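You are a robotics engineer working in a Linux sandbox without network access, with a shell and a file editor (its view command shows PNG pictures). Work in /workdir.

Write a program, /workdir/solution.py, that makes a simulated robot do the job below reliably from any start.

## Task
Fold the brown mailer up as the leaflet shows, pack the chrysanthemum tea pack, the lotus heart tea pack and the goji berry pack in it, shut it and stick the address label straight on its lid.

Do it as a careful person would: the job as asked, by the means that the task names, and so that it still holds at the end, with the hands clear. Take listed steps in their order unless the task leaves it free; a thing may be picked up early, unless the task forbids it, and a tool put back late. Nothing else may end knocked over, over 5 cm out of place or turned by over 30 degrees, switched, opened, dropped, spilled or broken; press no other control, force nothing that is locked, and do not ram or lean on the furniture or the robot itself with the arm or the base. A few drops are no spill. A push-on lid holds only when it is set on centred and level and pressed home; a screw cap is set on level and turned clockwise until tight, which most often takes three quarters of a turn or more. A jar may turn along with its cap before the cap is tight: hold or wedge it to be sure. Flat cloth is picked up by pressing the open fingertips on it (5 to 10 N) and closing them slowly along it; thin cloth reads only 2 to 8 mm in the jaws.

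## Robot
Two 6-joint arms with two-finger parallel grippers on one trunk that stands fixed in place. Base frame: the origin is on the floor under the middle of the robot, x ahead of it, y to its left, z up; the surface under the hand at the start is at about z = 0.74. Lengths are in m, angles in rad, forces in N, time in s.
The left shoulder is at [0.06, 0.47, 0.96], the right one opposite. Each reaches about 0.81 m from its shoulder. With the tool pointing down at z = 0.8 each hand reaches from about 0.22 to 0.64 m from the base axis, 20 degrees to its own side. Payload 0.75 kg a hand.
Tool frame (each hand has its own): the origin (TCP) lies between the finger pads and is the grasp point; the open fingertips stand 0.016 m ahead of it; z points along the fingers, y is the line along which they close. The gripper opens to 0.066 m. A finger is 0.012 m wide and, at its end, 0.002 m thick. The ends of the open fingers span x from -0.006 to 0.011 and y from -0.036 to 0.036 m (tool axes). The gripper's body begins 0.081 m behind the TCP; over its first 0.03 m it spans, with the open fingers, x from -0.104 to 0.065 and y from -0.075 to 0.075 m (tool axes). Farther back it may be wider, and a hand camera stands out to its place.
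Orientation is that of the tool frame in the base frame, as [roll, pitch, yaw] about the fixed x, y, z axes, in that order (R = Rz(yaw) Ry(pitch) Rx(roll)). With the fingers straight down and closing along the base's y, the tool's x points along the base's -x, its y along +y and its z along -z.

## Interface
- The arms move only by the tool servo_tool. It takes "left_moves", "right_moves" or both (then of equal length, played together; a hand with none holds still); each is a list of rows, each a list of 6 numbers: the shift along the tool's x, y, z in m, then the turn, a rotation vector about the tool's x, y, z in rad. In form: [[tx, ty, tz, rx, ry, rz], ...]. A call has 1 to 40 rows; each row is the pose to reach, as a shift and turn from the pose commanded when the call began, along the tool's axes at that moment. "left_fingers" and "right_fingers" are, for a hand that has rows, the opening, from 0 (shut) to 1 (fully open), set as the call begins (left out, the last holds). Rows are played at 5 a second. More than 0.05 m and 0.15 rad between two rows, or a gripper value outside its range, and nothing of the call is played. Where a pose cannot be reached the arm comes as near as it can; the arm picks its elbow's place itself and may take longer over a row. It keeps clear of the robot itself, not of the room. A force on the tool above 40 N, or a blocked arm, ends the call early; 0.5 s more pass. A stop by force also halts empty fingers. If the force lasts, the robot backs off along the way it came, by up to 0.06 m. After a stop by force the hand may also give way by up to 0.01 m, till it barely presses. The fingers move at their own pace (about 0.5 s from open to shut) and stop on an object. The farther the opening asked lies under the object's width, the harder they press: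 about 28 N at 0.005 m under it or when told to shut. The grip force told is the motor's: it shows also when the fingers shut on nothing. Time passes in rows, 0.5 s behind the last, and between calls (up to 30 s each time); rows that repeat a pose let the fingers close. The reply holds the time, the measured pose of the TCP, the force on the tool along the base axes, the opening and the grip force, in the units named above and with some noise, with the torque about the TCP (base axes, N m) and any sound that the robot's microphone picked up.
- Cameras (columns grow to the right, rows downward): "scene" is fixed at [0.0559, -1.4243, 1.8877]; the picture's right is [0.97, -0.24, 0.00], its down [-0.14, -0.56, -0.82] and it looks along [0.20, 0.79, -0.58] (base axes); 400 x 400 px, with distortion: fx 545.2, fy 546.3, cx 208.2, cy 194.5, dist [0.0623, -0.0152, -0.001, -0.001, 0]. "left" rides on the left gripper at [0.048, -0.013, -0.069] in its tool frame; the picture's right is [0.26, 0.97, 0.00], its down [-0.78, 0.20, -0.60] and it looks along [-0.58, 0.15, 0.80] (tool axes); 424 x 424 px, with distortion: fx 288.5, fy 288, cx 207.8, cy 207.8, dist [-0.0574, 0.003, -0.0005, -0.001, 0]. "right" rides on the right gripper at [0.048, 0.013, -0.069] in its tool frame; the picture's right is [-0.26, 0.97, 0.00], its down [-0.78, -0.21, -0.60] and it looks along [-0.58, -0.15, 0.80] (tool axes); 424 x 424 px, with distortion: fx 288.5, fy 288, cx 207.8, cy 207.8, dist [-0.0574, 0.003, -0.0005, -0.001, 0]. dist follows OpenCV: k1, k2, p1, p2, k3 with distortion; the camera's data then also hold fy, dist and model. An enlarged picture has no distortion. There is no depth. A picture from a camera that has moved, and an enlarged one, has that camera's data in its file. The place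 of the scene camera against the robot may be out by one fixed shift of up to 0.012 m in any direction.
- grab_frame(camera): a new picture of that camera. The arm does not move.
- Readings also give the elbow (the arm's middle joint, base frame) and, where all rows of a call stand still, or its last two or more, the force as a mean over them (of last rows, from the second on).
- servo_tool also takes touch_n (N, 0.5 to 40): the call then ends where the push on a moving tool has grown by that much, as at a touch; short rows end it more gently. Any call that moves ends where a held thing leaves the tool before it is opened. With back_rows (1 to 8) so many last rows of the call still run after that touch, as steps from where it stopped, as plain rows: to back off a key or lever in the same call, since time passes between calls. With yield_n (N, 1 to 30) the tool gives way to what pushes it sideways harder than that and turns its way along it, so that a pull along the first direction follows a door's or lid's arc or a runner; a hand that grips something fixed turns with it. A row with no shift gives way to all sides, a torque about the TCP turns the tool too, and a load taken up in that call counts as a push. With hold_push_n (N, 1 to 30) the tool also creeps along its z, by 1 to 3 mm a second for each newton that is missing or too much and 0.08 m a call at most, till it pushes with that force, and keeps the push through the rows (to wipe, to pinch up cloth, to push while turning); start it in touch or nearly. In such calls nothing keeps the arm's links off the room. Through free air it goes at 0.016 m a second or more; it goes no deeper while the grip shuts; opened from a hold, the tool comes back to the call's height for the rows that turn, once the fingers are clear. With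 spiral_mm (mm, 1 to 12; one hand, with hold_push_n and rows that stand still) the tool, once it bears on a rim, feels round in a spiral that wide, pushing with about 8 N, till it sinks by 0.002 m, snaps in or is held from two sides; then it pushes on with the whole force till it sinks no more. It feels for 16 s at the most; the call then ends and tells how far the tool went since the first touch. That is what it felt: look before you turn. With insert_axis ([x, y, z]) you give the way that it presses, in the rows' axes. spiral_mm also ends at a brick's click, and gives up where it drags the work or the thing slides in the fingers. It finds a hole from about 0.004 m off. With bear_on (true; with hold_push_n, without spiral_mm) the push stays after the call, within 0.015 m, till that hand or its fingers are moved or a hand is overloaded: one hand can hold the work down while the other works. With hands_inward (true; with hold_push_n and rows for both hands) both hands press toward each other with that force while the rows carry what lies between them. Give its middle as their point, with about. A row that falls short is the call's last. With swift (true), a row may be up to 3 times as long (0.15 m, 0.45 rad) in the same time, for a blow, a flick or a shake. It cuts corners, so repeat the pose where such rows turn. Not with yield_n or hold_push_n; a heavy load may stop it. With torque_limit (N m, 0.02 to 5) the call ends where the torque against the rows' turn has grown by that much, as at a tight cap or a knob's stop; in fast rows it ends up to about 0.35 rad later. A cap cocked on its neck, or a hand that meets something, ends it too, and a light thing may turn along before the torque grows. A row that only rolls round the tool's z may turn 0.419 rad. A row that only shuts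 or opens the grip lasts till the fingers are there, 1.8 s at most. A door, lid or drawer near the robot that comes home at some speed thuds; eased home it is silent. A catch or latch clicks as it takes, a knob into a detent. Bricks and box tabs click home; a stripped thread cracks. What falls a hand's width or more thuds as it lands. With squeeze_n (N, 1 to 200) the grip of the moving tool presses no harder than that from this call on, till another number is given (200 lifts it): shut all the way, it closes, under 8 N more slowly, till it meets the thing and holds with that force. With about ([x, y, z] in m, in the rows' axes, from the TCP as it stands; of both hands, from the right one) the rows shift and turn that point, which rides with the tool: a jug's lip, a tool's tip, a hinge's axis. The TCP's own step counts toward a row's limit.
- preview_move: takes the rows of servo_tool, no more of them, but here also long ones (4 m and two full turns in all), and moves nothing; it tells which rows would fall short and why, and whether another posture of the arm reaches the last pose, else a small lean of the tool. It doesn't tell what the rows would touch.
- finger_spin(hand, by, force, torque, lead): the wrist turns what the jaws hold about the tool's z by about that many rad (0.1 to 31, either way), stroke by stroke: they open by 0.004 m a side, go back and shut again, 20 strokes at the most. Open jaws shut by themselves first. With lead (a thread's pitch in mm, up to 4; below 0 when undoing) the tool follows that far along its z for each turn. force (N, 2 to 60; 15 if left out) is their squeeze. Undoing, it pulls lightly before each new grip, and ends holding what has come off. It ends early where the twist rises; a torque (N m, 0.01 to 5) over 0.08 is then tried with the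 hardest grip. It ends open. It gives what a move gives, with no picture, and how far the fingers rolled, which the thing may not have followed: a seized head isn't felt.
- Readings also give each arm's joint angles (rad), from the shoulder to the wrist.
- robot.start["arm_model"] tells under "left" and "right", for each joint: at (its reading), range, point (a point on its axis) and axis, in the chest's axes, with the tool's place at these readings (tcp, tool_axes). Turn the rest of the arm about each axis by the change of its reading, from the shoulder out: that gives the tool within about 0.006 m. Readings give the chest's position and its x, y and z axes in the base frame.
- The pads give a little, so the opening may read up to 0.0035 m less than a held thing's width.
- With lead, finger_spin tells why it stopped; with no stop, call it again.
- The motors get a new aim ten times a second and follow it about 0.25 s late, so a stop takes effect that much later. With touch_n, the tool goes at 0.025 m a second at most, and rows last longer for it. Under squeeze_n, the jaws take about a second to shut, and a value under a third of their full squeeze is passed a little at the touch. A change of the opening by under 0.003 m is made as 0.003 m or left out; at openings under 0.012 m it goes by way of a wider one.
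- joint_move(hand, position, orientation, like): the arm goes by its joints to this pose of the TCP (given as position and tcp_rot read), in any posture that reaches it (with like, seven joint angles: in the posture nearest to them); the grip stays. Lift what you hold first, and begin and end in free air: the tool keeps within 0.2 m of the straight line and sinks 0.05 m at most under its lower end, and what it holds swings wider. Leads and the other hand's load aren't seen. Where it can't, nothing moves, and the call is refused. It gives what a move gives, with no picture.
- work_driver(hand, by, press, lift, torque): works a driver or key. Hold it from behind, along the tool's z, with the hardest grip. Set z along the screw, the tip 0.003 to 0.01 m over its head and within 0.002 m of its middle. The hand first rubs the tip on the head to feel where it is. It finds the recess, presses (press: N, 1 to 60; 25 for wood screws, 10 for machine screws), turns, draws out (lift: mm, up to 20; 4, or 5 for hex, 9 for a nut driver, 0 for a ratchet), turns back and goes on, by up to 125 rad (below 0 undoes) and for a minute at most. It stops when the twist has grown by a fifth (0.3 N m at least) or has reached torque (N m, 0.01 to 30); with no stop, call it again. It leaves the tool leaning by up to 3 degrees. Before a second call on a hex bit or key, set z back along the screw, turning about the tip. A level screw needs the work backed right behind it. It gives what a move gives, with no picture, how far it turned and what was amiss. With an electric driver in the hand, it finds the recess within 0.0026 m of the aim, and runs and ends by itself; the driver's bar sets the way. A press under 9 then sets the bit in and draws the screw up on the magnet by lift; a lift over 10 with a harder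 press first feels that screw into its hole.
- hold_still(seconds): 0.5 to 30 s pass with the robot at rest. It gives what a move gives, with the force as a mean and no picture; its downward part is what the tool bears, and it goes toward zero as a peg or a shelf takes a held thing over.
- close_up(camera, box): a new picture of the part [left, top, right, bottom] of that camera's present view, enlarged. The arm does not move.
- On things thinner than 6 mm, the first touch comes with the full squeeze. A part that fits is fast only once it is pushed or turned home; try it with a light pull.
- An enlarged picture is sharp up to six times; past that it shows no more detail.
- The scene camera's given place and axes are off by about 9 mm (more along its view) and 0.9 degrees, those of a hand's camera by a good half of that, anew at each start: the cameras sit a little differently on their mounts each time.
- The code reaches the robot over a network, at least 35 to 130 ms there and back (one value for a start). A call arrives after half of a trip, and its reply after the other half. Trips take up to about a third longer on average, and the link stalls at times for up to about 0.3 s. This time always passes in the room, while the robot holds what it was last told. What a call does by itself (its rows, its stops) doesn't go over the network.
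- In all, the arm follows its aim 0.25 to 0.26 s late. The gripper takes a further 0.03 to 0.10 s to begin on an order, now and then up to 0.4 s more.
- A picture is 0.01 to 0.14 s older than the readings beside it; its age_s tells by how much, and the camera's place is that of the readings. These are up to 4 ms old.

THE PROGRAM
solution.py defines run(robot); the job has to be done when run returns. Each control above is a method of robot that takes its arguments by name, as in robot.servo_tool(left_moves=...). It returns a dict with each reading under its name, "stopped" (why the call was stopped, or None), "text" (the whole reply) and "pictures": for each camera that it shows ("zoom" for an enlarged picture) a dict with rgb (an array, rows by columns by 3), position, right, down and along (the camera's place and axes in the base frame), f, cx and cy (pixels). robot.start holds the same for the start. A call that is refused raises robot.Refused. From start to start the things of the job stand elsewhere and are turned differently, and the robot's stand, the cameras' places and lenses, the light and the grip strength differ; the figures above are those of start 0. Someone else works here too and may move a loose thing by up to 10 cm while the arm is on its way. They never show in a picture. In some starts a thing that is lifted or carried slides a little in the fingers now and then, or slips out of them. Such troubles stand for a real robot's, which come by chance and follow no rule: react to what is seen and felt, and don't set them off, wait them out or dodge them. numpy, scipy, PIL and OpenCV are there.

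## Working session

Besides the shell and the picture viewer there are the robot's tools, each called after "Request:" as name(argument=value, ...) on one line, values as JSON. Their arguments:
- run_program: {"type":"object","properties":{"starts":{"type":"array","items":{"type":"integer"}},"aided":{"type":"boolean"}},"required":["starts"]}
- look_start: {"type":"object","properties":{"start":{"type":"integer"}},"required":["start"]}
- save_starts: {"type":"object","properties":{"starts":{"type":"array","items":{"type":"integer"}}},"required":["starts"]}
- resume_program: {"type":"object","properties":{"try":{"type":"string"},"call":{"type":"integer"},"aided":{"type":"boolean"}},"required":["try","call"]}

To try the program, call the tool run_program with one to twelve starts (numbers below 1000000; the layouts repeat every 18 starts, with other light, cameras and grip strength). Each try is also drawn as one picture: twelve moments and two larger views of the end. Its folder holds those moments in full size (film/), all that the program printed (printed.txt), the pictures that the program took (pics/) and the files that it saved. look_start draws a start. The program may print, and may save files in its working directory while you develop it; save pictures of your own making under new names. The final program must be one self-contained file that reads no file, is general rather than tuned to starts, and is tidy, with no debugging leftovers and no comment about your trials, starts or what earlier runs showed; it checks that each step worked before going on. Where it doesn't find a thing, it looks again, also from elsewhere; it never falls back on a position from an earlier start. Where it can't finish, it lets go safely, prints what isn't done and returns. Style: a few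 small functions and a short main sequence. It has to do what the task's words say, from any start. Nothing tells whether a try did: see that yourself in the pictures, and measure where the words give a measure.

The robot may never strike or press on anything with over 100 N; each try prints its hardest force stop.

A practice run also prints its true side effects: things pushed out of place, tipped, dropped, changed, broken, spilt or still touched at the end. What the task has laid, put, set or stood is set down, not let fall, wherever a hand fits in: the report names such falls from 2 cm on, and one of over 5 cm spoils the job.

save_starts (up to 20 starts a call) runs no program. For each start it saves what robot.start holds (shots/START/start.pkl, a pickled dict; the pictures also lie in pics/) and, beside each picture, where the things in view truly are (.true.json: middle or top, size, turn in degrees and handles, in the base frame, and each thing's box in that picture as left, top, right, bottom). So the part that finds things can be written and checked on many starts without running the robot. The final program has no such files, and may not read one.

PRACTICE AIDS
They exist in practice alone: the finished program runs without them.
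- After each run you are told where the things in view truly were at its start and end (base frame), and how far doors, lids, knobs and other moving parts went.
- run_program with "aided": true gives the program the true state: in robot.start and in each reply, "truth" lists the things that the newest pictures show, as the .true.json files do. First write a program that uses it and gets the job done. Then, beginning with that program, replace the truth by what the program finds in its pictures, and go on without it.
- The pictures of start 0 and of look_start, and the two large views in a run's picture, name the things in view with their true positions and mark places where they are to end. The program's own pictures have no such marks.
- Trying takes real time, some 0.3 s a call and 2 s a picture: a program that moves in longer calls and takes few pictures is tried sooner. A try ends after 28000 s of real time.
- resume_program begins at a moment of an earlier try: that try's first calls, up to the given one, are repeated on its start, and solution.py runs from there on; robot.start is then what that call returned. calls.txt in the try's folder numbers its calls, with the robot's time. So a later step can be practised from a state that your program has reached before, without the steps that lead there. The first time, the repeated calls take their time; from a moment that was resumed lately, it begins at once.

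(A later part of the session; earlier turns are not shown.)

```bash
cd /workdir; cat src/c_track.py src/d_find.py
```

```text
# ---------------------------------------------------------------- pictures

def sample(picture, pixels):
    pixels = pixels.astype(np.float32)
    return cv2.remap(picture, pixels[..., 0], pixels[..., 1], cv2.INTER_LINEAR, borderMode=cv2.BORDER_CONSTANT)


def blur(picture, sigma):
    return cv2.GaussianBlur(picture, (0, 0), sigma)


def hand_parts(opening):
    """Corners (m, tool frame) of convex pieces that make up a hand: the two fingers first."""
    def corners(*ranges):
        return np.array(list(itertools.product(*ranges))) / 1000

    half = opening / 2
    fingers = [np.vstack([corners((-2, 8), (k * half, k * (half + 2)), (15.5,)),
                          corners((-23, 19), (k * (half + 5), k * (half + 27)), (-42,))]) for k in (1, -1)]
    return fingers + [corners((-28, 25), (-75, 75), (-111, -60)), corners((-40, 35), (-38, 38), (-215, -111)),
                      corners((-104, -28), (-24, 24), (-135, -85)), corners((25, 66), (-28, 28), (-95, -66))]


class View:
    """A hand camera's picture without distortion, the camera's pose, and where the hands don't hide the scene."""

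    def __init__(self, arm):
        shot = arm.rig.call('grab_frame', camera=arm.name)['pictures'][arm.name]
        self.arm, self.joints = arm, arm.joints()
        self.camera = arm.actual() @ arm.mount
        self.lens = np.array([[shot['f'], 0, shot['cx']], [0, shot.get('fy', shot['f']), shot['cy']], [0, 0, 1]])
        self.rgb = cv2.undistort(shot['rgb'], self.lens, np.array(shot.get('dist', [0.] * 5))).astype(np.float32)
        self.layers = None
        clear = np.zeros(self.rgb.shape[:2], np.float32)
        clear[2:-2, 2:-2] = 1
        for hand, count in ((arm, 2), (arm.other, None)):
            for part in hand_parts(hand.opening())[:count]:
                pixels = self.project(apply(hand.actual(), part))
                if abs(pixels).max() < 5000:
                    cv2.fillConvexPoly(clear, cv2.convexHull(np.int32(pixels)), 0)
        self.clear = cv2.erode(clear, np.ones((5, 5)))

    def project(self, points):
        """Pixels of points in the base frame; those behind the camera come far outside the picture."""
        local = apply(inv(self.camera), points) @ self.lens.T
        return np.where(local[..., 2:] > 0.02, local[..., :2] / np.maximum(local[..., 2:], 0.02), -1e4)

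    def balanced(self):
        """Red, green and blue with the camera's colour cast and gain taken out."""
        return np.moveaxis(np.minimum(blur(self.rgb, 0.6) / self.arm.grey, 255), 2, 0) * self.arm.gain

    def prepare(self):
        """Sets the layers: how brown a pixel is (grey 0, card 1), its log brightness, and whether it tells anything."""
        red, green, blue = self.balanced()
        brown = (red - blue) / ((blur(red, 2.5) + 12) * self.arm.brown)
        self.layers = np.dstack([np.clip(brown, -0.2, 1.4), np.log(green + 15), self.clear]).astype(np.float32)
        return self

    def slopes(self, points, normals):
        """How far each point's picture moves along its normal (px) for a shift of the point (m, base axes)."""
        local = apply(inv(self.camera), points)
        scaled = normals * np.diag(self.lens)[:2] / local[:, 2:]
        return np.c_[scaled, -(scaled * local[:, :2]).sum(1) / local[:, 2]] @ self.camera[:3, :3].T

    def camera_slopes(self, points, slopes):
        """The same for a twist of the camera."""
        return -np.c_[slopes @ self.camera[:3, :3], np.cross(points - self.camera[:3, 3], slopes) @ self.camera[:3, :3]]


def learn_colours(arm, views):
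    """Learns how the grey table and the brown card look to an arm's camera."""
    pixels = np.concatenate([view.rgb[view.clear > 0][::7] for view in views])
    pixels = pixels[(pixels.max(1) > 45) & (pixels.max(1) < 250)] + 5
    coolness = pixels[:, 2] / pixels[:, 0]
    card, grey = np.percentile(coolness, [8, 85])
    for _ in range(8):
        cool = coolness > (card + grey) / 2
        card, grey = np.median(coolness[~cool]), np.median(coolness[cool])
    cast = np.median(pixels[cool] / pixels[cool, :1], axis=0)
    arm.grey, arm.brown, arm.gain = cast / cast.max(), 1 - card / grey, 190 / np.median(pixels[~cool, 0])


def seen_edges(view, frames, angles):
    """The mailer's edge points in view: panel, place, pixel, normal in the picture, and whether card lies behind."""
    eye = view.camera[:3, 3]
    backward = inv(frames)
    eyes = backward[:, :3, :3] @ eye + backward[:, :3, 3]
    sight = eyes[EDGE_PANEL] - EDGE_POINT
    inside_seen = sight[:, 2] > CARD / 2
    bent = np.array([0] + [abs(angles.get(name, 0)) for name in NAMES[1:]])[EDGE_CREASE] > 30
    keep = (EDGE_CREASE == 0) | (bent & ~inside_seen)
    local = EDGE_POINT + CARD * np.outer(inside_seen != ((sight * EDGE_OUT).sum(1) > 0), UP)
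    panel, local, out = EDGE_PANEL[keep], local[keep], EDGE_OUT[keep]
    axes = frames[panel, :3, :3]
    points = np.einsum('nij,nj->ni', axes, local) + frames[panel, :3, 3]
    out, along = np.einsum('nij,nj->ni', axes, out), np.einsum('nij,nj->ni', axes, np.cross(out, UP))
    across = np.cross(along, points - eye)
    across *= np.sign((across * out).sum(1, keepdims=True)) / norm(across, axis=1, keepdims=True)
    pixels = view.project(points)
    tangents = view.project(points + 0.001 * along) - pixels
    normals = tangents[:, ::-1] * [1, -1] / (norm(tangents, axis=1, keepdims=True) + 1e-9)
    normals *= np.sign(((view.project(points + 0.001 * across) - pixels) * normals).sum(1, keepdims=True))
    rays = (points + 0.003 * across - eye) @ backward[:, :3, :3].transpose(0, 2, 1)
    share = (CARD / 2 - eyes[:, 2:]) / (rays[..., 2] + 1e-12)
    hit = (panel_at(eyes[:, None] + share[..., None] * rays) == np.arange(len(NAMES))[:, None]) & (share > 0)
    depth = (CARD / 2 - backward[:, 2, :3] @ points.T - backward[:, 2, 3:]) * np.sign(eyes[:, 2:])
    backed, keep = hit.any(0), (pixels > 0).all(1) & (pixels < len(view.rgb)).all(1) & ~(hit & (depth > 0.0017)).any(0)
    points += axes[:, :, 2] * (backed * (CARD / 2 - local[:, 2]))[:, None]
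    return panel[keep], points[keep], view.project(points[keep]), normals[keep], backed[keep]


def match_edges(view, base, angles, reach):
    """Looks up to reach px across each edge. Gives panels, places, normals, offsets, strengths and scores."""
    frames = base @ np.array(list(folded(angles).values()))
    panel, points, pixels, normals, backed = seen_edges(view, frames, angles)
    if not len(panel):
        return panel, points, normals, np.zeros(0), np.zeros(0), np.zeros(0)
    offsets = np.arange(-np.ceil(reach) - 4, np.ceil(reach) + 4.1)
    brown, light, clear = np.moveaxis(sample(view.layers, pixels[:, None] + normals[:, None] * offsets[:, None]), 2, 0)
    within, beyond = brown[:, :-6], brown[:, 6:]
    drop = (brown[:, 2:-4] - brown[:, 4:-2]) * np.clip(2.2 - 3 * beyond, 0, 1) / 0.25
    step = abs(light[:, 2:-4] - light[:, 4:-2]) * np.clip(3 * beyond - 0.6, 0, 1) / 0.2
    response = np.maximum(np.where(backed[:, None], step, drop), 0) * np.clip(3 * within - 0.6, 0, 1) * clear[:, 3:-3]
    offsets = offsets[3:-3]
    rating = response / (response + 0.5) * np.exp(-0.5 * (offsets / reach) ** 2)
    rows, best = np.arange(len(panel)), rating[:, 1:-1].argmax(1) + 1
    before, peak, after = (response[rows, best + k] for k in (-1, 0, 1))
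    found = offsets[best] + np.clip(0.5 * (before - after) / np.minimum(before - 2 * peak + after, -1e-3), -1, 1)
    middle = len(offsets) // 2
    telling = (clear[:, middle + 3] > 0.5) & (light[:, [middle, middle + 6]].max(1) > np.log(42))
    strength = rating[rows, best] * np.where(backed, 0.6, 1) * telling
    return panel, points, normals, found, strength, strength - np.where(backed, 0.2, 0.35) * telling


def rate_fit(views, base, angles, reach):
    return np.concatenate([match_edges(view, base, angles, reach)[-1] for view in views])


def refine_fit(views, base, angles, spread, camera_spread, reaches):
    """Fits the mailer's place, its creases and the cameras' poses to the edges in the views.

    spread and camera_spread tell how far each may be off: x, y, yaw and the creases; a twist for each camera.
    Gives the place, the angles and the information matrix; the views' cameras are corrected in place.
    """
    spread = np.r_[spread, np.tile(camera_spread, len(views))]
    total, own = np.zeros(len(spread)), len(NAMES) + 2
    for reach in reaches:
        frames, slopes, offsets, strengths = folded(angles), [], [], []
        lines = [(base[:3, 3], UP)] + [(apply(base @ frames[name], point), (base @ frames[name])[:3, :3] @ axis)
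                                       for name in NAMES[1:] for point, axis in [crease_line(name)]]
        centres, axes = np.array(lines).transpose(1, 0, 2)
        for i, view in enumerate(views):
            panel, points, normals, found, strength, _ = match_edges(view, base, angles, reach)
            shift, rows = view.slopes(points, normals), np.zeros((len(panel), len(spread)))
            rows[:, :2] = shift[:, :2]
            rows[:, 2:own] = (np.cross(axes, points[:, None] - centres) * shift[:, None]).sum(2)
            rows[:, 3:own] *= CARRIES[panel]
            rows[:, own + 6 * i:own + 6 * i + 6] = view.camera_slopes(points, shift)
            slopes.append(rows), offsets.append(found), strengths.append(strength)
        slopes, offsets, strengths = np.vstack(slopes), np.concatenate(offsets), np.concatenate(strengths)
        change = np.zeros(len(spread))
        for width in (reach / 1.5, reach / 3, reach / 3):
            weights = strengths ** 2 / (1 + ((offsets - slopes @ change) / width) ** 2) ** 2
            information = slopes.T @ (slopes * weights[:, None]) + np.diag(spread ** -2.)
            change = np.linalg.solve(information, slopes.T @ (weights * offsets) - total / spread ** 2)
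        total += change
        base = shifted(base, [*change[:2], 0]) @ pose(turn(UP, change[2]))
        angles = {name: angles.get(name, 0) + more for name, more in zip(NAMES[1:], degrees(change[3:own]))}
        for view, twist in zip(views, change[own:].reshape(-1, 6)):
            view.camera = view.camera @ from_twist(twist)
    return base, angles, information


class Mailer:
    """What is known of the mailer: its place and the angles of its creases."""

    def __init__(self, rig, place):
        self.rig, self.place, self.angles = rig, place, dict.fromkeys(NAMES[1:], 0.)
        self.play = dict.fromkeys(NAMES[1:], 0.5)

    def __getitem__(self, name):
        return self.angles[name]

    def know(self, angles, play):
        """Takes these angles as given, and notes by how many degrees they may change from one look to the next."""
        self.angles.update(angles)
        self.play.update(dict.fromkeys(angles, play))

    def squared(self):
        return on_table(*self.place[:2, 3])

    def park(self, *arms):
        """Flies the hands, or both, to where they are clear of the mailer and their cameras see it."""
        goals = {arm: [arm.at(self.squared(), [-100, 170, 200], -0.2, 0.25, 135)] for arm in arms or self.rig.arms}
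        self.rig.fly(goals, opening=FULL_OPENING, squeeze_n=200)

    def fly_in(self, arm, goal, opening):
        """Flies a hand to a pose by way of its parking place, where it has room to turn."""
        parked = arm.at(self.squared(), [-100, 170, 200], 0, 0, 0)
        arm.fly(shifted(goal, apply(parked, TIP) - apply(goal, TIP)), goal, opening=opening)

    def views(self, arms, second):
        """Pictures from the parked hands, and if wanted from a second place beside the mailer."""
        views = []
        if second:
            self.rig.fly({arm: [arm.at(self.squared(), [5, 250, 160], 0, 0, 80)] for arm in arms})
            views += [View(arm).prepare() for arm in arms]
            self.park(*arms)
        return views + [View(arm).prepare() for arm in arms]

    def fit(self, views, places, guesses):
        """The best fit from all these places and guessed angles: how well it fits, the place and the angles."""
        def refined(views, start, reaches):
            views = [copy.copy(view) for view in views]
            place, angles, _ = refine_fit(views, *start, spread, [0.001] * 3 + [0.004] * 3, reaches)
            scores = rate_fit(views, place, angles, 2)
            return scores.sum(), scores.sum() / max(50, np.count_nonzero(scores)), place, angles, views

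        starts = [(place, {**self.angles, **dict(zip(guesses, angles))})
                  for place in places for angles in itertools.product(*guesses.values())]
        starts.sort(key=lambda start: -rate_fit(views, *start, 6).sum())
        spread = np.r_[0.01, 0.01, 0.1, radians([8 if name in guesses else self.play[name] for name in NAMES[1:]])]
        _, quality, place, angles, views = max((refined(views, start, [9, 7, 5, 4, 3, 2, 2]) for start in starts[:10]), key=lambda fit: fit[0])
        for name, likely in guesses.items():
            trials = [{**angles, name: angle} for angle in np.r_[angles[name], min(likely):max(likely):2]]
            angles = max(trials, key=lambda trial: rate_fit(views, place, trial, 2).sum())
        return refined(views, (place, angles), [2, 2])[1:4] if guesses else (quality, place, angles)

    def sight(self, arm):
        """Corrects the place from a hand's own close view, in which the errors of that arm's joints cancel."""
        self.rig.wait(0.5)
        quality, place, _ = self.fit([View(arm).prepare()], [self.place], {})
        if quality > 0.1 and norm(place[:3, 3] - self.place[:3, 3]) < 0.007:
            self.place = place

    def look(self, *arms, guesses={}):
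        """Brings the place and the angles up to date. guesses holds likely angles for creases that were worked on."""
        arms = arms or self.rig.arms
        self.park(*arms)
        views = self.views(arms, bool(guesses))
        quality, place, angles = self.fit(views, [self.place], guesses)
        if quality < 0.12:
            views += self.views(arms, not guesses)
            steps = np.arange(-0.1, 0.11, 0.02)
            places = [self.place @ pose(turn(UP, yaw), [x, y, 0]) for x in steps for y in steps for yaw in steps * 5]
            likely = {name: (angles[0], angles[-1]) for name, angles in list(guesses.items())[:1]}
            quality, place, angles = self.fit(views, [self.fit(views, places, likely)[1]], guesses)
        if quality < 0.08:
            raise Trouble('the mailer is not to be made out')
        self.place, self.angles = place, angles
        return place


# ---------------------------------------------------------------- finding things

PACKS = {'chrysanthemum': lambda red, green, blue: np.minimum(red, green) - blue,
         'lotus heart': lambda red, green, blue: 1.3 * (green - np.maximum(red, blue)),
         'goji berry': lambda red, green, blue: red - np.maximum(green, blue)}
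PACK_HEIGHT, BOARD_HEIGHT, FEEDER_HEIGHT = 17, 8, 75
LABEL_ON_LID = pose(origin=[0, -0.02, 0.066])


def grid(half, cell):
    """u and v (mm) over a square round the origin."""
    steps = np.arange(-int(half / cell), int(half / cell) + 1) * cell
    return np.meshgrid(steps, steps)


def find_pattern(views, layer, pattern, frame, reach, yaws, cell):
    """Finds a flat thing in the plane of a frame, up to reach mm from its origin and turned by one of the yaws.

    layer gives a picture for each view. pattern is the thing's half size and a function of u and v that gives
    templates, which are above 0 where that picture is to be bright and below 0 where dark. All of them have to fit.
    Gives the thing's frame and the contrast found.
    """
    size, templates = pattern
    u, v = grid(reach + size, cell)
    points = apply(frame, np.dstack([u, v, 0 * u]) / 1000)
    total, count = np.zeros(u.shape, np.float32), np.zeros(u.shape, np.float32)
    for view in views:
        pixels = view.project(points)
        clear = sample(view.clear, pixels)
        total, count = total + clear * sample(np.float32(layer(view)), pixels), count + clear

    def match(template):
        contrast = 0
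        for sign in (1, -1):
            part = np.float32(np.maximum(sign * template, 0) / np.maximum(sign * template, 0).sum())
            share = cv2.matchTemplate(np.minimum(count, 1), part, cv2.TM_CCORR)
            contrast += sign * cv2.matchTemplate(total / np.maximum(count, 1), part, cv2.TM_CCORR) / np.maximum(share, 0.05)
        return contrast * np.clip(share / 0.6, 0, 1)

    u, v = grid(size, cell)
    best = (-np.inf, frame)
    for yaw in yaws:
        axes = turn(UP, radians(yaw))
        contrasts = [match(template) for template in templates(axes[0, 0] * u + axes[1, 0] * v, axes[0, 1] * u + axes[1, 1] * v)]
        _, peak, _, corner = cv2.minMaxLoc(np.minimum(np.mean(contrasts, 0), 2 * np.min(contrasts, 0)))
        if peak > best[0]:
            shift = (np.array(corner) - (len(contrasts[0]) - 1) / 2) * cell / 1000
            best = (peak, frame @ pose(axes, [*shift, 0]))
    return best[1], best[0]


def oblong(u, v, half_u, half_v):
    """1 inside an oblong round the origin and 0 outside, with a soft border."""
    return np.clip(0.5 + np.minimum(half_u - abs(u), half_v - abs(v)) / 2, 0, 1)


def blank_pattern(u, v):
    card = np.float32(panel_at(np.dstack([u, v]) / 1000) >= 0)
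    return [2 * card - cv2.dilate(card, np.ones((15, 15)))]


def pack_pattern(u, v):
    return [2 * oblong(u, v, 45, 22.5) - oblong(u, v, 50, 27.5) - 2 * oblong(u, v, 38, 16.5) + oblong(u, v, 33, 11.5)]


def feeder_pattern(u, v):
    whole = (2 * oblong(u, v, 42.5, 30) - oblong(u - 30, v, 55, 45)) * (u > -9)
    return [whole * part for part in ((v > 12) & (u < 38), (v < -12) & (u < 38), (abs(v) < 26) & (u > 15))]


def label_pattern(u, v):
    return [2 * oblong(u, v, 42.5, 30) - oblong(u, v, 48.5, 36) - oblong(u, v, 37.5, 25)]


def search(views, layer, pattern, frame, reach, swing):
    """find_pattern, coarsely over the whole reach and swing, then finely."""
    rough, _ = find_pattern(views, layer, pattern, frame, reach, np.arange(-swing, swing + 1, 6), 3)
    return find_pattern(views, layer, pattern, rough, 6, np.arange(-6, 6.1, 0.5), 1)


def find_pack(views, name, frame, reach):
    """The frame on the top of a pack that lies in the plane of the frame, or None."""
    def layer(view):
        colours = view.balanced()
        return np.clip(PACKS[name](*colours) / (colours.max(0) + 15), 0, 1)

    top, contrast = search(views, layer, (58, pack_pattern), frame, reach, 90)
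    return top if contrast > 0.17 else None


def find_loose_label(views, frame, reach):
    """The frame of the label, if it shows against the brown lid near this frame, or None."""
    label, contrast = search(views, lambda view: np.log(view.balanced()[2] + 20), (62, label_pattern), frame, reach, 24)
    return label if contrast > 0.26 else None


def find_label(views, frame, reach):
    """The frame of the label on its feeder, with u away from its free end, or None."""
    def layer(view):
        return np.log(view.rgb.min(2) + 20)

    label, contrast = search(views, layer, (98, feeder_pattern), frame, reach, 180)
    return label if contrast > 0.5 else None


# ---------------------------------------------------------------- calibration

CALIBRATION_POSES = [((300, 140, 280), -150, 68, 180), ((340, 170, 170), -140, 45, 180), ((380, 170, 170), -160, 45, 90),
                     ((290, 290, 150), -90, 48, 120), ((350, 130, 190), -80, 80, 150), ((330, 150, 180), 10, 52, 30)]


def fit_mount(arm, views):
    """The camera's pose on the hand, from the outline of the open fingers, and its information matrix."""
    view, shares, lines = copy.copy(views[0]), np.linspace(0.12, 0.9, 10)[:, None], []
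    picture = blur(np.mean([view.rgb.mean(2) for view in views], 0).astype(np.float32), 0.7)
    for k in (1, -1):
        y = k * arm.opening() / 2000
        for start, way in (([0.008, y + k * 0.002], [0.00693, k * 0.01547, -0.035]), ([0.008, y], [-0.0098, 0, 0]),
                           ([-0.0018, y], [-0.01456, k * 0.00404, -0.04])):
            lines.append((np.r_[start, TIP[2]] + shares * way, np.array([0.003, y + k * 0.003, 0])))
    points, twist = np.vstack([line for line, _ in lines]), np.zeros(6)
    prior = np.diag(np.array([0.005] * 3 + [0.012] * 3) ** -2.)
    for reach in (45, 30, 20, 12, 6, 4, 3):
        view.camera, normals = arm.mount @ from_twist(twist), []
        for line, middle in lines:
            ends = view.project(line[[0, -1]])
            normal = unit((ends[1] - ends[0])[::-1] * [1, -1])
            normals += [normal * np.sign(normal @ (ends[0] - view.project(middle)))] * len(line)
        pixels, normals, offsets = view.project(points), np.array(normals), np.arange(-reach, reach + 0.1, 0.25)
        profile = sample(picture, pixels[:, None] + normals[:, None] * offsets[:, None])
        rise = (profile[:, 8:] - profile[:, :-8]) * (profile[:, :-8] < 90)
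        found, usable = offsets[4:-4][rise.argmax(1)], (rise.max(1) > 15) & (pixels > 3).all(1) & (pixels < len(picture) - 4).all(1)
        slopes, change = view.camera_slopes(points, view.slopes(points, normals)), np.zeros(6)
        for _ in range(5):
            weights = usable / (1 + ((found - slopes @ change) * 5 / reach) ** 2) / (1 + reach / 5) ** 2
            information = slopes.T @ (slopes * weights[:, None])
            change = np.linalg.solve(information + prior, slopes.T @ (weights * found) - prior @ twist)
        twist += change
    return arm.mount @ from_twist(twist), information


def fit_camera(view, blank):
    """The camera's pose against the flat blank and its information matrix, or None if the outline doesn't fit."""
    steps, trials = np.arange(-0.12, 0.121, 0.03), []
    for twist in itertools.product([0], [0], [0], steps, steps, steps[2::2][:3]):
        trials.append(copy.copy(view))
        trials[-1].camera = view.camera @ from_twist(np.array(twist))
    trials.sort(key=lambda trial: -rate_fit([trial], blank, {}, 9).sum())
    fits = []
    for trial in trials[:4]:
        information = refine_fit([trial], blank, {}, np.full(len(NAMES) + 2, 1e-6), [0.012] * 3 + [0.06] * 3,
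                                 [14, 12, 10, 8, 6, 4, 3, 2, 2])[2]
        fits.append((rate_fit([trial], blank, {}, 1.5), inv(blank) @ trial.camera, information[-6:, -6:]))
    scores, camera, information = max(fits, key=lambda fit: fit[0].sum())
    return (camera, information) if (scores > 0).sum() > max(45, 2 * (scores < 0).sum()) else None


def solve_calibration(arms, views, mounts, blank):
    """Sets each arm's joint offsets and camera mount so that all views agree on the blank, and gives its place."""
    fits = [(view, *fit) for view in views for fit in [fit_camera(view, blank)] if fit]
    if any(sum(view.arm is arm for view, _, _ in fits) < 2 for arm in arms):
        return None

    def unpack(x):
        own = dict(zip(arms, x[3:].reshape(2, 12)))
        return blank @ pose(turn(UP, x[2]), [*x[:2], 0]), {arm: (own[arm][:6], arm.mount @ from_twist(own[arm][6:])) for arm in arms}

    def errors(x):
        place, own = unpack(x)
        cameras = [inv(camera) @ inv(place) @ view.arm.forward(view.joints + own[view.arm][0]) @ own[view.arm][1]
                   for view, camera, _ in fits]
        return np.array([to_twist(error) for error in cameras + [inv(mounts[arm][0]) @ own[arm][1] for arm in arms]])

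    weights = np.array([inv(0.15 * inv(information) + np.diag([2e-7] * 3 + [2e-6] * 3)) for _, _, information in fits]
                       + [mounts[arm][1] for arm in arms])
    prior = np.diag(np.r_[0.05, 0.05, 0.2, np.tile([15, 5, 8, 25, 40, 20, 5, 5, 5, 12, 12, 12], 2) / 1000] ** -2.)
    x = np.zeros(27)
    for iteration in range(7):
        error = errors(x)
        slopes = np.stack([errors(x + 1e-5 * step) - error for step in np.eye(27)], 2) / 1e-5
        misfit = np.einsum('ni,nij,nj->n', error, weights, error) * (iteration > 1)
        weighted = slopes.transpose(0, 2, 1) @ weights / (1 + misfit / 15)[:, None, None]
        x -= np.linalg.solve(prior + (weighted @ slopes).sum(0), prior @ x + np.einsum('nki,ni->k', weighted, error))
    place, own = unpack(x)
    for arm in arms:
        arm.offsets, arm.mount = own[arm]
    return place


def calibrate(rig):
    """Looks at the blank from several poses, finds it, and learns from it where the hands and cameras truly are."""
    views = []
    for lift in (0, 40):
        for place, azimuth, dip, across in CALIBRATION_POSES:
            rig.fly({arm: [tool_at(on_table(0, 0), np.multiply(place, [1, arm.side, 1]) + lift * UP,
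                                   heading(arm.side * azimuth, dip), heading(arm.side * across), np.zeros(3))]
                     for arm in rig.arms}, opening=FULL_OPENING)
            rig.wait(0.5)
            views += [View(arm) for arm in rig.arms]
        mounts = {}
        for arm in rig.arms:
            own = [view for view in views if view.arm is arm]
            learn_colours(arm, own)
            mounts[arm] = fit_mount(arm, [view.prepare() for view in own])
        blank, contrast = find_pattern(views, lambda view: np.clip(view.layers[..., 0], 0, 1) * (view.rgb[..., 0] > 45),
                                       (345, blank_pattern), on_table(0.33, 0), 250, range(-180, 180, 3), 5)
        place = solve_calibration(rig.arms, views, mounts, blank) if contrast > 0.2 else None
        if place is not None:
            return Mailer(rig, place)
    raise Trouble('the flat mailer was not found')
```

```bash
cd /workdir; sed -n 1,330p src/e_fold.py
```

```text
# ---------------------------------------------------------------- holding, sliding and trying again
# Moves at the mailer are written for the left hand and the left side; Arm.at mirrors them for the right.

def back_off(rig):
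    """Lets go and draws both hands back along their fingers and up."""
    for arm in rig.arms:
        arm.holding = False
        for _ in range(2):
            with contextlib.suppress(Trouble):
                arm.go(arm.goal(), arm.goal(), opening=arm.opening() + 10, squeeze_n=200)
                if arm.goal()[2, 3] < TABLE + 0.19:
                    arm.go(arm.goal() @ pose(origin=-0.06 * UP))
                    arm.rise(max(0.02, TABLE + 0.15 - arm.goal()[2, 3]))
                break


def achieve(box, what, action, check, tries=3):
    """Does the action, which is told how often it was done before, until the check passes."""
    for attempt in range(tries):
        try:
            action(attempt)
        except Trouble as trouble:
            print(f'{what}: {trouble}')
            back_off(box.rig)
        if check():
            return
    raise Trouble(f'could not {what}')


def creases_within(box, limits, *arms):
    """Looks at the named creases and tells whether each lies within its limits. limits: name -> (guesses, low, high)."""
    box.look(*arms, guesses={name: guesses for name, (guesses, _, _) in limits.items()})
    return all(low <= box[name] <= high for name, (_, low, high) in limits.items())


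def hold_down(box, arm, place, lean_u, lean_v, azimuth, force, opening=0):
    """Holds the mailer down with the fingertips, on a flat panel or on a wall's top, unless the hand does so already."""
    on_wall = place[2] > 20

    def goal():
        return arm.at(box.place, place, lean_u, lean_v, azimuth)

    def holds():
        tip = apply(inv(box.place) @ arm.actual(), TIP) * [1000, 1000 * arm.side, 1000]
        return arm.push.any() and (abs(tip - place) < [14, 5 if on_wall else 14, 8]).all()

    for _ in range(3):
        if holds():
            return
        if arm.push.any():
            arm.rise(0.06)
        box.fly_in(arm, shifted(goal(), arm.way_in(box.place, [-0.1, lean_v * on_wall, 1]) * (0.11 - place[2] / 1000)), opening)
        if on_wall:
            arm.go(shifted(goal(), 0.012 * UP))
            box.sight(arm)
            arm.go(shifted(goal(), 0.012 * UP))
            arm.trim()
        arm.touch_down(goal(), force)
        box.look(arm.other)
    if not holds():
        raise Trouble('the mailer could not be held down')


def tipped_back(place, angle):
    """The mailer's frame when it is tipped up about its back crease."""
    return place @ pose(origin=0.06 * U) @ pose(turn(V, radians(angle))) @ pose(origin=-0.06 * U)


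def leave(box, arm):
    arm.rise()
    box.park(arm)


def slide(box, goal):
    """Slides the blank over the table with a fingertip on each side flap."""
    rig, start = box.rig, box.place
    u, v = (35, 150) if box['back'] < 15 else (0, 170)

    def tip(arm, place, z):
        return arm.at(place, [u, v, z], 0.1, 0.1, 180)

    rig.fly({arm: [tip(arm, start, 110)] for arm in rig.arms}, opening=0)
    for arm in rig.arms:
        arm.touch_down(tip(arm, start, 3), 13)
    lags = {arm: arm.miss() for arm in rig.arms}
    pulls = {arm: arm.push + 3 * unit(tip(arm, goal, 5)[:3, 3] - tip(arm, start, 5)[:3, 3]) for arm in rig.arms}
    rig.go({arm: [(tip(arm, place, 5), pulls[arm]) for place in between(start, goal, 0.005, 0.03)] for arm in rig.arms})
    box.place = goal
    for _ in range(3):
        rig.go({arm: [(arm.goal(), arm.push + 700 * (arm.miss() - lags[arm]) * [1, 1, 0])] for arm in rig.arms})
    rig.go({arm: [tip(arm, goal, 12), tip(arm, goal, 110)] for arm in rig.arms})


def move_blank(box, x, y):
    """Brings the blank, square to the robot, to this place."""
    def there():
        return (abs(box.look()[:2, 3] - [x, y]) < [0.007, 0.012]).all() and abs(yaw_of(box.place)) < 4

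    if not there():
        achieve(box, 'slide the blank into place', lambda _: slide(box, on_table(x, y)), there, 5)


# ---------------------------------------------------------------- front and back walls

FRONT_HOLD = ([30, 20, 3], 0, 0.55, -90)


def on_wing_edge(box, arm, angle, shift):
    """The outer fingertip at the cut edge of the lid's wing, with the back wall raised by this angle."""
    edge = spot({'back': angle, 'lid': box['lid']}, 'lid', 226.5, 102.5)
    return arm.at(box.place, edge + shift, 0.114, 0.415, 110.7, np.array([0.008, 0.025, TIP[2]]))


def prise(box, arm, drift):
    """One stroke that lifts the lid: the finger presses on the wing's edge and goes up along its arc.

    It drifts along the edge by so many mm as it starts. Tells whether it kept its hold at the outset; if it slips off
    later, the bend that is left lets it go deeper on the next stroke.
    """
    start, out = max(0, box['back']), heading(20.2)
    inward, along = arm.way_in(box.place, -out), np.cross(UP, out)
    sink = -min(12, 167 * radians(start)) * ([0.114, 0.415, 1] + 0.1 * out)

    def finger(angle, shift=0):
        return on_wing_edge(box, arm, angle, sink + shift + drift * along * np.clip((angle - start) / 12, 0, 1))

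    def lifting(angle):
        force = np.interp(angle, [30, 60, 80], [7.5, 3.7, 1.5])
        return finger(angle), arm.way_in(box.place @ pose(turn(V, -radians(angle))), 2 * UP - force * out)

    arm.go(finger(start, 9 * out + 40 * UP - sink), finger(start, 7 * out + 8 * UP))
    arm.trim()
    for again in (False, True):
        arm.go(finger(start, 5 * out), (finger(start, 5 * out), -2 * UP), (finger(start), -2 * UP),
               (finger(start), 7.5 * inward - 2 * UP), step=0.003)
        short = 1000 * arm.miss() @ inward
        if abs(short) < 1 or again:
            break
        sink = sink + np.clip(short, -4, 4) * out
    arm.go(*[lifting(start + more) for more in (0.3, 0.6, 1, 1.5, 2.2, 3, 7, 11, 15)], step=0.006)
    if start < 6 and arm.miss() @ inward < -0.007:
        return False
    arm.go(*[lifting(angle) for angle in np.linspace(start + 15, 98, 11)[1:]], step=0.012)
    box.rig.wait(2)
    arm.go(finger(70), finger(70, 20 * UP - sink), finger(0, 8 * out + 175 * UP))
    return True


def lift_lid(box, y):
    """Raises the back wall with the lid far enough for a finger to get behind it."""
    arm = box.rig.left if y > 0.02 else box.rig.right

    def strokes(_):
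        if not arm.other.push.any():
            move_blank(box, 0.317, y)
        hold_down(box, arm.other, [-45, 15, 3], 0.08, 0.6, 90, 20)
        arm.fly(on_wing_edge(box, arm, max(0, box['back']), [8, 90, 100]), opening=50)
        for drift in (0, 3, -2, 6):
            if prise(box, arm, drift):
                break
        arm.go(shifted(arm.goal(), arm.way_in(box.place, [-0.05, 0.12, max(0, TABLE + 0.15 - arm.goal()[2, 3])])))
        box.know({'lid': 0}, 1)

    box.know({'back': box['back']}, 4)
    achieve(box, 'lift the lid', strokes, lambda: creases_within(box, {'back': (range(0, 64, 4), 36, 90)}, arm), 12)
    leave(box, arm.other)


def overfold_front(box, arm, top):
    """Reaches under the raised front wall and folds it well past upright, so that it springs back to upright."""
    point, start = np.array([0.008, 0, TIP[2]]), box['front']

    def behind_edge(angle, depth, clear=0):
        return arm.at(box.place, spot({'front': angle}, 'front', -124, 40) - depth * np.array([0.22, 0.45, 1]) - clear * U, 0, 0.45, 0, point)

    def on_face(angle, radius):
        return arm.at(box.place, spot({'front': angle}, 'front', -59 - radius, 35), -0.25, 0.35, 0, point)

    def normal(angle):
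        return (box.place @ folded({'front': angle})['front'])[:3, 2]

    arm.fly(behind_edge(start, -40, 12), opening=0)
    arm.go(behind_edge(start, 20, 6))
    arm.go(*[(behind_edge(angle, np.interp(angle, [start, 100], [20, 10])), 4 * normal(angle)) for angle in np.linspace(start, 100, 6)],
           *[(on_face(angle, 55), force * normal(angle)) for angle, force in ((120, 5), (top - 8, 6), (top, 8))], step=0.008)
    arm.crease(normal(top))
    arm.go(on_face(130, 55), on_face(110, 60), on_face(90, 70), on_face(90, 110))


def lift_front(box, arm, goal):
    """One hand tips the blank by its raised lid. The other takes the front wall, bends it up and sets the blank at the goal."""
    tipper, start, tilt = arm.other, box.place, box['back'] - 2

    def on_lid(angle, z=3):
        return tipper.at(start, spot({'back': angle}, 'back', 139, 35, z), -0.15, 0.45, -90)

    def jaws(place, tilt, slope, radius):
        wall = tipped_back(place, tilt) @ folded({'front': slope - tilt})['front']
        return shifted(tool_at(wall, [-59 - radius, 25 * arm.side, 1.5], [1, -0.25 * arm.side, 0], arm.side * V), 0.003 * UP)

    slope = max(62, tilt + box['front'] + 10)
    tipper.fly(shifted(on_lid(tilt), 0.07 * UP), opening=0)
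    tipper.go(on_lid(tilt, 15), *[on_lid(angle) for angle in np.linspace(tilt, 3, 4)], step=0.012)
    before = shifted(jaws(start, tilt, slope, 25), 0.055 * (tipped_back(start, tilt + box['front'])[:3, :3] @ -U))
    arm.fly(before @ pose(origin=-0.03 * UP), before, opening=FULL_OPENING)
    arm.go(before, jaws(start, tilt, slope, 25))
    arm.take_card()
    box.know({'front': 60}, 8)
    tipper.go(shifted(on_lid(3), 0.02 * UP), tipper.at(start, [85, 120, 130], 0, 0.5, -90))
    arm.go(*[jaws(place, *key, 25) for place, key in zip(between(start, goal, 1, 4, 5), np.linspace([tilt, slope], [0, 100], 6)[1:])], step=0.012)
    box.place = goal
    box.rig.wait(2)
    arm.go(jaws(goal, 0, 85, 25))
    tipper.touch_down(tipper.at(goal, *FRONT_HOLD), 27)
    arm.grip(FULL_OPENING)
    arm.rise(0.07)


def fold_front(box, arm, x, y):
    def lift(_):
        if arm.other.push.any():
            leave(box, arm.other)
        if box['back'] < 36:
            lift_lid(box, y)
        lift_front(box, arm, on_table(x, y))

    def lifted():
        return creases_within(box, {'front': (np.arange(0, box['front'] + 14, 4), 30, 95), 'back': (range(18, 50, 8), 0, 90)}, arm)

    def overfold(attempt):
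        hold_down(box, arm.other, *FRONT_HOLD, 27)
        overfold_front(box, arm, 145 + 3 * attempt)
        box.know({'front': 82, 'left front ear': -12, 'right front ear': -12}, 6)

    achieve(box, 'lift the front wall', lift, lifted)
    achieve(box, 'fold the front wall', overfold, lambda: creases_within(box, {'front': (range(24, 104, 4), 70, 110)}, arm))
    leave(box, arm.other)


def overfold_back(box, arm, top):
    """Reaches under the lid's wing, or behind the wall if that is steep already, and folds it well past upright."""
    start = box['back']

    def under_wing(depth, clear):
        edge = spot({'back': start, 'lid': box['lid']}, 'lid', 226.5 + clear, 102.5)
        return arm.at(box.place, edge - depth * np.array([0, 0.55, 1]), 0, 0.55, -90)

    def behind(angle, radius, v, z, lean_u, lean_v):
        return arm.at(box.place, spot({'back': angle}, 'back', 59 + radius, v, z), lean_u, lean_v, -90)

    def normal(angle):
        return (box.place @ folded({'back': angle})['back'])[:3, 2]

    def way_out(rest):
        return [(140, 55, 20, -1, 0.3, 0.3), (125, 55, 50, -1, 0.7, 0.4), (100, 60, 80, -3, 0.85, 0.55),
                (rest, 90, 150, -20, 0.7, 0.7), (rest, 150, 220, -20, 0.5, 0.7)]

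    if start < 58:
        arm.fly(arm.at(box.place, [80, 230, 230], 0, 0.55, -90), under_wing(-30, 14), opening=0)
        arm.go(under_wing(0, 18), under_wing(25, 22), under_wing(25, 10))
        keys = [(60, 150, 108, -14, 0.3, 0.55), (80, 150, 105, -8, 0.7, 0.55), (95, 150, 98, -2, 0.85, 0.55),
                (110, 130, 80, -1, 0.85, 0.5), (125, 100, 55, -1, 0.7, 0.4), (136, 70, 30, -1, 0.5, 0.3)]
    else:
        *keys, near, far = way_out(min(start, 80))
        arm.fly(arm.at(box.place, [80, 230, 230], 0, 0.55, -90), behind(*far), opening=0)
        arm.go(behind(*near))
        keys.reverse()
    keys.append((top, 57, 20, -1, 0.3, 0.3))
    arm.go(*[(behind(*key), normal(key[0]) * (500 if key[0] > 140 else 300) / key[1]) for key in keys], step=0.012)
    arm.crease(normal(top))
    arm.go(*[behind(*key) for key in way_out(80)])


def fold_back(box, arm, x, y):
    def fold(attempt):
        move_blank(box, x, y)
        hold_down(box, arm.other, [0, 190, 3], 0, 0.45, -90, 27, FULL_OPENING)
        overfold_back(box, arm, 153 + 4 * attempt)
        box.know({'left back ear': -15, 'right back ear': -15}, 6)
        arm.other.rise()

    achieve(box, 'fold the back wall', fold, lambda: creases_within(box, {'back': (range(30, 104, 4), 86, 110), 'lid': ((-5, 5), -30, 30)}), 4)


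# ---------------------------------------------------------------- ears and side walls

def on_front_wall(box, arm, z):
    return arm.at(box.place, [-59, 40, z], 0, 0.45, -90)


def clamp(box, arm):
    """Takes the front wall between the jaws and presses the mailer down by it, unless the hand does so already."""
    if not arm.push.any():
        lean = spot({'front': box['front']}, 'front', -124, 0)[0] + 59
        box.fly_in(arm, shifted(on_front_wall(box, arm, 110), lean / 1000 * U), 44)
        arm.go(shifted(on_front_wall(box, arm, 62), lean / 1000 * U), on_front_wall(box, arm, 35))
        arm.take_card()
        arm.go((arm.goal(), -4 * UP))
        arm.bear(15)
        box.know({'front': 90}, 3)
        box.look(arm.other)


def unclamp(box, arm):
    arm.go(arm.goal())
    arm.grip(20)
    leave(box, arm)


def fold_front_ear(box, arm, top):
    """Pushes the ear in from behind, then takes ear and wall between the jaws to crease it."""
    wall, start = box['front'], min(0, box[f'{arm.name} front ear']) - 15

    def finger(angle, length, height, z, y, lean_u):
        place = spot({'front': wall, 'left front ear': angle}, 'left front ear', -59 - height, 95 + length, z)
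        return arm.at(box.place, place, lean_u, 0.22, -90, TIP + y / 1000 * V)

    def on_wall(height, opening):
        return arm.at(box.place, spot({'front': wall}, 'front', -59 - height, 62), 0, 0.22, -90, TIP + opening / 2000 * V)

    arm.fly(finger(start, 44, 130, -2, 22, -0.12), opening=44)
    arm.go(finger(start, 44, 24, -2, 22, -0.12))
    arm.go(*[finger(*key, 22, -0.12) for key in ((0, 44, 24, -2), (30, 42, 22, -3), (60, 40, 24, -5), (100, 40, 28, -5))], step=0.01)
    box.rig.wait(2)
    arm.go(finger(70, 44, 40, -5, 22, -0.12), finger(50, 48, 90, -5, 22, -0.12))
    arm.go(finger(22, 44, 90, -3, -33, 0), finger(22, 44, 38, -3, -33, 0), opening=FULL_OPENING)
    arm.go(*[finger(*key, -33, 0) for key in ((60, 42, 38, -5), (90, 40, 38, -5), (130, 40, 38, -4))], step=0.01)
    gap = 40 * np.sin(radians(top)) + 3
```

```bash
cd /workdir; sed -n 331,614p src/e_fold.py
```

```text
    arm.go(*[on_wall(38, gap)] * 3, opening=gap)
    box.rig.wait(4)
    arm.go(on_wall(38, 44), on_wall(110, 44), opening=FULL_OPENING)


def fold_back_ear(box, arm, top):
    """Pushes the ear in from behind, low down, with the hand leaning far out."""
    wall, start = box['back'], min(-5, box[f'{arm.name} back ear']) - 16
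    away = arm.way_in(box.place, [0, 0.04, 0.06])

    def finger(angle, length, height):
        place = spot({'back': wall, 'left back ear': angle}, 'left back ear', 59 + height, 95 + length, -4)
        return arm.at(box.place, place, np.interp(angle, [-25, 30, 90, 155], [0, -0.1, -0.2, -0.45]),
                      np.interp(angle, [30, 90], [1.45, 1.1]), np.interp(angle, [60, 155], [0, 20]))

    arm.fly(shifted(finger(start, 46, 32), away + 0.06 * UP), opening=0)
    arm.go(shifted(finger(start, 46, 32), away), finger(start, 56, 44))
    arm.trim()
    arm.go(finger(start, 49, 28))
    arm.go(*[finger(*key) for key in ((0, 47, 28), (30, 45, 28), (60, 42, 28), (90, 42, 32), (120, 42, 36), (top, 42, 38))], step=0.01)
    arm.crease(arm.way_in(box.place, folded({'back': wall, 'left back ear': top})['left back ear'][:3, 2]), 6)
    last = finger(70, 48, 60)
    arm.go(finger(120, 42, 40), finger(90, 42, 44), last, shifted(last, away + [-0.04, 0, 0.03]))


def set_back_wall(box, arm, low, high):
    """Takes the tuck flap by its side edge and tips the back wall by it, until it stays between these angles."""
    goal = (low + high) / 2

    def jaws(angle, v=62):
        flap = box.place @ folded({**box.angles, 'back': angle})['tuck']
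        return tool_at(flap, [275, arm.side * v, 1.5], [-0.3, -arm.side, 0], -U)

    def tip(attempt):
        clamp(box, arm.other)
        start, beyond = box['back'], (5 + 3 * attempt) * np.sign(goal - box['back'])
        arm.fly(jaws(start, 170), opening=FULL_OPENING)
        arm.go(jaws(start))
        arm.grip(8, 2)
        arm.go(*[jaws(angle) for angle in np.linspace(start, goal + beyond, 4)[1:]], step=0.015)
        box.rig.wait(2)
        arm.go(jaws(goal))
        arm.go(jaws(goal), jaws(goal), jaws(goal, 170), opening=FULL_OPENING)

    if not low <= box['back'] <= high:
        achieve(box, 'set the back wall', tip, lambda: creases_within(box, {'back': (range(55, 100, 5), low, high)}, arm))


def fold_ears(box, arm):
    def step(what, move, tops, limits):
        def action(attempt):
            clamp(box, arm.other)
            move(box, arm, tops[attempt])

        achieve(box, what, action, lambda: creases_within(box, limits, arm), len(tops))

    front, back = f'{arm.name} front ear', f'{arm.name} back ear'
    ear, wall = range(-30, 110, 5), range(55, 100, 5)
    step(f'fold the {front}', fold_front_ear, (152, 156, 160), {front: (ear, 72, 125)})
    box.know({front: box[front]}, 4)
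    if box[f'{arm.other.name} outer'] < 45:
        set_back_wall(box, arm, 70, 86)
    step(f'fold the {back}', fold_back_ear, (158, 163, 168), {back: (ear, 68, 125), 'back': (wall, 40, 110)})
    box.know({back: box[back]}, 4)


def on_side_flap(outer, curl, radius, z):
    return spot({'left outer': outer, 'left top': curl / 2, 'left inner': curl / 2}, 'left inner', -5, 170.2 + radius, z)


def lift_side(box, arm):
    """The other hand tips the mailer back, so that a finger gets under the side flap and can bend it up."""
    holder, held, push = arm.other, arm.other.goal(), arm.other.push

    def finger(place):
        return arm.at(box.place, place, 0, 0.55, 180, TIP + 0.033 * V)

    def tipped(angle):
        return tipped_back(box.place, angle) @ inv(box.place) @ held

    arm.fly(finger([-24, 246, 130]), opening=FULL_OPENING)
    holder.go(*[tipped(angle) for angle in np.linspace(0, 30, 5)])
    arm.go(finger([-24, 246, 50]), finger([-24, 244, 28]))
    arm.go(finger([-24, 220, 28]))
    box.rig.go({holder: [tipped(angle) for angle in np.linspace(30, 0, 5)] + [(held, push)],
                arm: [finger(place) for place in np.linspace([-24, 220, 28], [-20, 203, 42], 6)]})
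    arm.go(*[finger(on_side_flap(angle, 15, 40, -3)) for angle in np.linspace(30, 90, 6)], step=0.015)
    box.rig.wait(3)
    arm.go(finger(on_side_flap(70, 10, 42, -3)), finger(on_side_flap(50, 10, 45, -3)), finger([-5, 200, 150]))


def wrap_side(box, arm):
    """Wraps the flap over the ears with the inner finger, so that the double wall ends up between the jaws."""
    start, curl = box[f'{arm.name} outer'], box[f'{arm.name} top'] + box[f'{arm.name} inner']

    def finger(place, opening=FULL_OPENING, lean_v=0.):
        return arm.at(box.place, place, -0.17, lean_v, 0, TIP + (opening / 2 + 1) / 1000 * V)

    if curl < 50:
        edge = on_side_flap(start, curl, 63, 0)
        arm.fly(finger(edge + [0, 18, 50], 20, 0.15), opening=20)
        arm.go(finger(edge + [0, 18, -24], 20, 0.15))
        arm.go(*[finger(on_side_flap(angle, curl, 63, 0) + [0, 6, -22], 20, 0.15) for angle in np.linspace(start, 80, 4)], step=0.012)
        arm.go(finger(on_side_flap(90, curl, 63, 0) + [0, 6, -22], lean_v=0.15))
        arm.grip(FULL_OPENING, 2)
        keys = [(90, 30, 43, -8), (90, 60, 43, -5), (90, 90, 43, -1)]
    else:
        arm.fly(finger(on_side_flap(start, curl, 45, -1) + 60 * UP, lean_v=0.1), opening=FULL_OPENING)
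        keys = [(start, curl, 45, -8), *np.linspace((start, curl, 45, -1), (90, 110, 47, -1), 4)]
    arm.go(*[finger(on_side_flap(*key), lean_v=0.1) for key in keys], step=0.012)
    for angle, radius in ((115, 48), (135, 54), (155, 58)):
        place = on_side_flap(90, angle, radius, -1)
        arm.go(*[finger(place, 104 - place[1])] * 2, step=0.012, opening=104 - place[1])


def latch_side(box, arm):
    """Pinches the double wall, rising until its tabs slip over the floor, then slides down till they click home."""
    def pinch(z):
        return arm.at(box.place, [-5, 95, z], -0.17, 0, 0)

    for squeeze in (16, 20, 24):
        for z in range(17, 39, 3):
            arm.go(*[pinch(z)] * 5, opening=0, squeeze_n=squeeze)
            if arm.opening() < 10.5:
                break
        for force in range(6, 31, 6):
            if box.rig.clicks < 2 and arm.opening() < 13 and arm.reading('ft_force')[2] < 27:
                arm.go(*[(pinch(z - force / 2), -force * UP)] * 2, step=0.004)
        if box.rig.clicks >= 2:
            break
        arm.go(*[pinch(17)] * 4, opening=arm.opening() + 3)
    arm.go(pinch(z - 9), pinch(z - 9), pinch(90), opening=26, squeeze_n=200)


def seat_side(box, arm):
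    """Presses the top of the double wall home, with the width of the fingertips across it."""
    box.fly_in(arm, arm.at(box.place, [-25, 94, 110], -0.24, 0, -90), 0)
    arm.touch_down(arm.at(box.place, [-12, 94, 68], -0.24, 0, -90), 26)
    arm.go(arm.goal(), arm.at(box.place, [-25, 94, 130], -0.24, 0, -90))


def fold_side(box, arm):
    """Folds one side's ears in and rolls its double wall over them."""
    outer, top, inner = (f'{arm.name} {panel}' for panel in ('outer', 'top', 'inner'))

    def lift(_):
        clamp(box, arm.other)
        lift_side(box, arm)
        box.know({top: 3, inner: 3}, 5)

    def roll(_):
        set_back_wall(box, arm, 86, 91)
        clamp(box, arm.other)
        box.rig.clicks = 0
        wrap_side(box, arm)
        latch_side(box, arm)

    def locked():
        if box.rig.clicks:
            box.know({top: 82, inner: 98}, 0.3)
            return creases_within(box, {outer: ((50, 70, 90), 80, 100)}, arm)
        box.look(arm, guesses={outer: range(30, 91, 10), top: range(0, 76, 15), inner: range(10, 111, 20)})
        box.look(arm, guesses={'back': range(55, 100, 5)})

    fold_ears(box, arm)
    achieve(box, f'lift the {arm.name} side', lift, lambda: creases_within(box, {outer: (range(0, 75, 5), 24, 90), 'back': (range(55, 100, 5), 40, 110)}, arm))
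    achieve(box, f'roll the {arm.name} side in', roll, locked)
    achieve(box, f'press the {arm.name} side home', lambda _: seat_side(box, arm), lambda: box.rig.clicks >= 2)
    box.know({outer: 90, top: 92, inner: 87, f'{arm.name} front ear': 90, f'{arm.name} back ear': 90}, 0.3)
    box.know({'front': 90}, 0.5)
    box.know({'back': 89}, 2)


def carry_box(box, arm, y):
    """Draws the mailer to this y with the hand that clamps its front wall, unless it lies near enough."""
    x = 0.33 - 0.06 * y

    def there():
        return norm(box.place[:2, 3] - [x, y]) < 0.015 and abs(yaw_of(box.place)) < 6

    def carry(_):
        clamp(box, arm)
        push, goal = arm.push, on_table(x, y)
        held = goal @ inv(box.place) @ arm.goal()
        arm.go(shifted(arm.goal(), 0.002 * UP), shifted(held, 0.002 * UP), (held, push), step=0.008)
        box.place = goal
        box.look(arm.other)

    if not there():
        achieve(box, 'draw the mailer into place', carry, there)


# ---------------------------------------------------------------- wings, tuck flap and shutting

def fold_wing(box, arm, top):
    """Wraps the wing round with the outer finger, from the side, and creases it between the jaws."""
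    lid = box.place @ folded(box.angles)['lid']

    def finger(angle, length, z, opening=FULL_OPENING):
        place = spot({'left wing': angle}, 'left wing', 179, 87 + length, z)
        return tool_at(lid, place * [1, arm.side, 1], [-0.3, -arm.side, 0], -U, TIP - arm.side * (opening / 2 + 1) / 1000 * V)

    arm.fly(finger(-10, 140, -10), opening=FULL_OPENING)
    arm.go(finger(-10, 80, -20), finger(-10, 32, -12))
    arm.go(*[finger(*key) for key in ((0, 32, -4), (30, 36, 0), (60, 42, 2), (90, 42, 2), (120, 42, 0))], step=0.01)
    for angle, opening in ((135, 42), (top, 22 + (157 - top) * 0.7)):
        arm.go(*[finger(angle, 42, -2, opening)] * 3, step=0.01, opening=opening)
    box.rig.wait(4)
    arm.go(*[finger(130, 46, -2, 60)] * 2, finger(100, 50, -4), finger(60, 70, -10), finger(30, 110, -10), opening=FULL_OPENING)


def fold_wings(box):
    for arm in box.rig.arms:
        def fold(attempt):
            hold_down(box, arm.other, [-15, 8, 3], -0.15, 0.12, -90, 22)
            fold_wing(box, arm, 159 + 4 * attempt)

        wing = f'{arm.name} wing'
        achieve(box, f'fold the {wing}', fold, lambda: creases_within(box, {wing: (range(0, 115, 5), 87, 115)}, arm))
        box.know({wing: box[wing]}, 2)
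        leave(box, arm.other)


def fold_tuck(box, arm, top):
    """Takes the tuck flap by its side edge and turns it over."""
    def jaws(angle, v=62):
        flap = box.place @ folded({**box.angles, 'tuck': angle})['tuck']
        return tool_at(flap, [284.7, arm.side * v, 1.5], [-0.3, -arm.side, 0], U)

    start = box['tuck']
    arm.fly(jaws(start, 130), opening=36)
    arm.go(jaws(start))
    arm.take_card()
    arm.go(*[jaws(angle) for angle in np.linspace(start, top, 9)[1:]])
    box.rig.wait(3)
    arm.go(jaws(top - 15), jaws(top - 30))
    arm.go(jaws(top - 30), jaws(top - 30), jaws(top - 30, 160), opening=36)


def push_lid(box, arm):
    """Pushes the lid forward far enough for it to stay leaning over the box."""
    def finger(angle, z):
        return arm.at(box.place, spot({'back': 90, 'lid': angle}, 'lid', 219, 10, z), np.interp(angle, [0, 60], [0.5, 0.1]), 0.55, -90)

    arm.fly(arm.at(box.place, [60, 180, 220], 0.2, 0.55, -90), shifted(finger(0, -30), arm.way_in(box.place, [0, 0.1, 0.02])), opening=0)
    arm.go(finger(0, -20))
    arm.go(*[finger(angle, -1) for angle in (0, 15, 30, 45, 57)], step=0.012)
    box.rig.wait(3)
    arm.go(finger(40, -5), finger(25, -15), arm.at(box.place, [13, 0, 190], 0, 0.3, -90))


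def tuck_in(box, arm):
    """Comes down with open jaws astride the lid's front crease: one finger steers the flap, the other lowers the lid."""
    def jaws(u, z):
        return arm.at(box.place, [u + 33, 0, z], 0, 0.3, -90)

    forward = box.place[:3, 0]
    arm.go(jaws(-54, 185), opening=FULL_OPENING)
    arm.go(*[(jaws(u, z), push * forward) for u, z, push in ((-56, 150, 0), (-61, 120, 0), (-55, 102, 2), (-42, 95, 5), (-44, 85, 4),
                                                             (-49, 78, 2), (-70, 78, 0), (-95, 74, 0), (-97, 67, 0))], step=0.008)
    arm.bear(15)
    box.rig.wait(5)


def shut(box):
    arm, holder = box.rig.arms

    def hold():
        hold_down(box, holder, [8, 93, 71], 0, 0.88, -90, 23)

    def fold(attempt):
        hold()
        fold_tuck(box, arm, 100 + 8 * attempt)

    def close(_):
        hold()
        push_lid(box, arm)
        tuck_in(box, arm)
        holder.go(holder.goal(), *[holder.goal() @ pose(origin=-back * UP) for back in (0.01, 0.02, 0.06)])
        arm.rise(0.06)

    box.look()
    achieve(box, 'fold the tuck flap', fold, lambda: creases_within(box, {'tuck': (range(0, 90, 5), 45, 90)}, arm))
    achieve(box, 'shut the lid', close, lambda: creases_within(box, {'lid': (range(20, 95, 5), 86, 100), 'tuck': ((55, 70, 88), 0, 120)}))
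```

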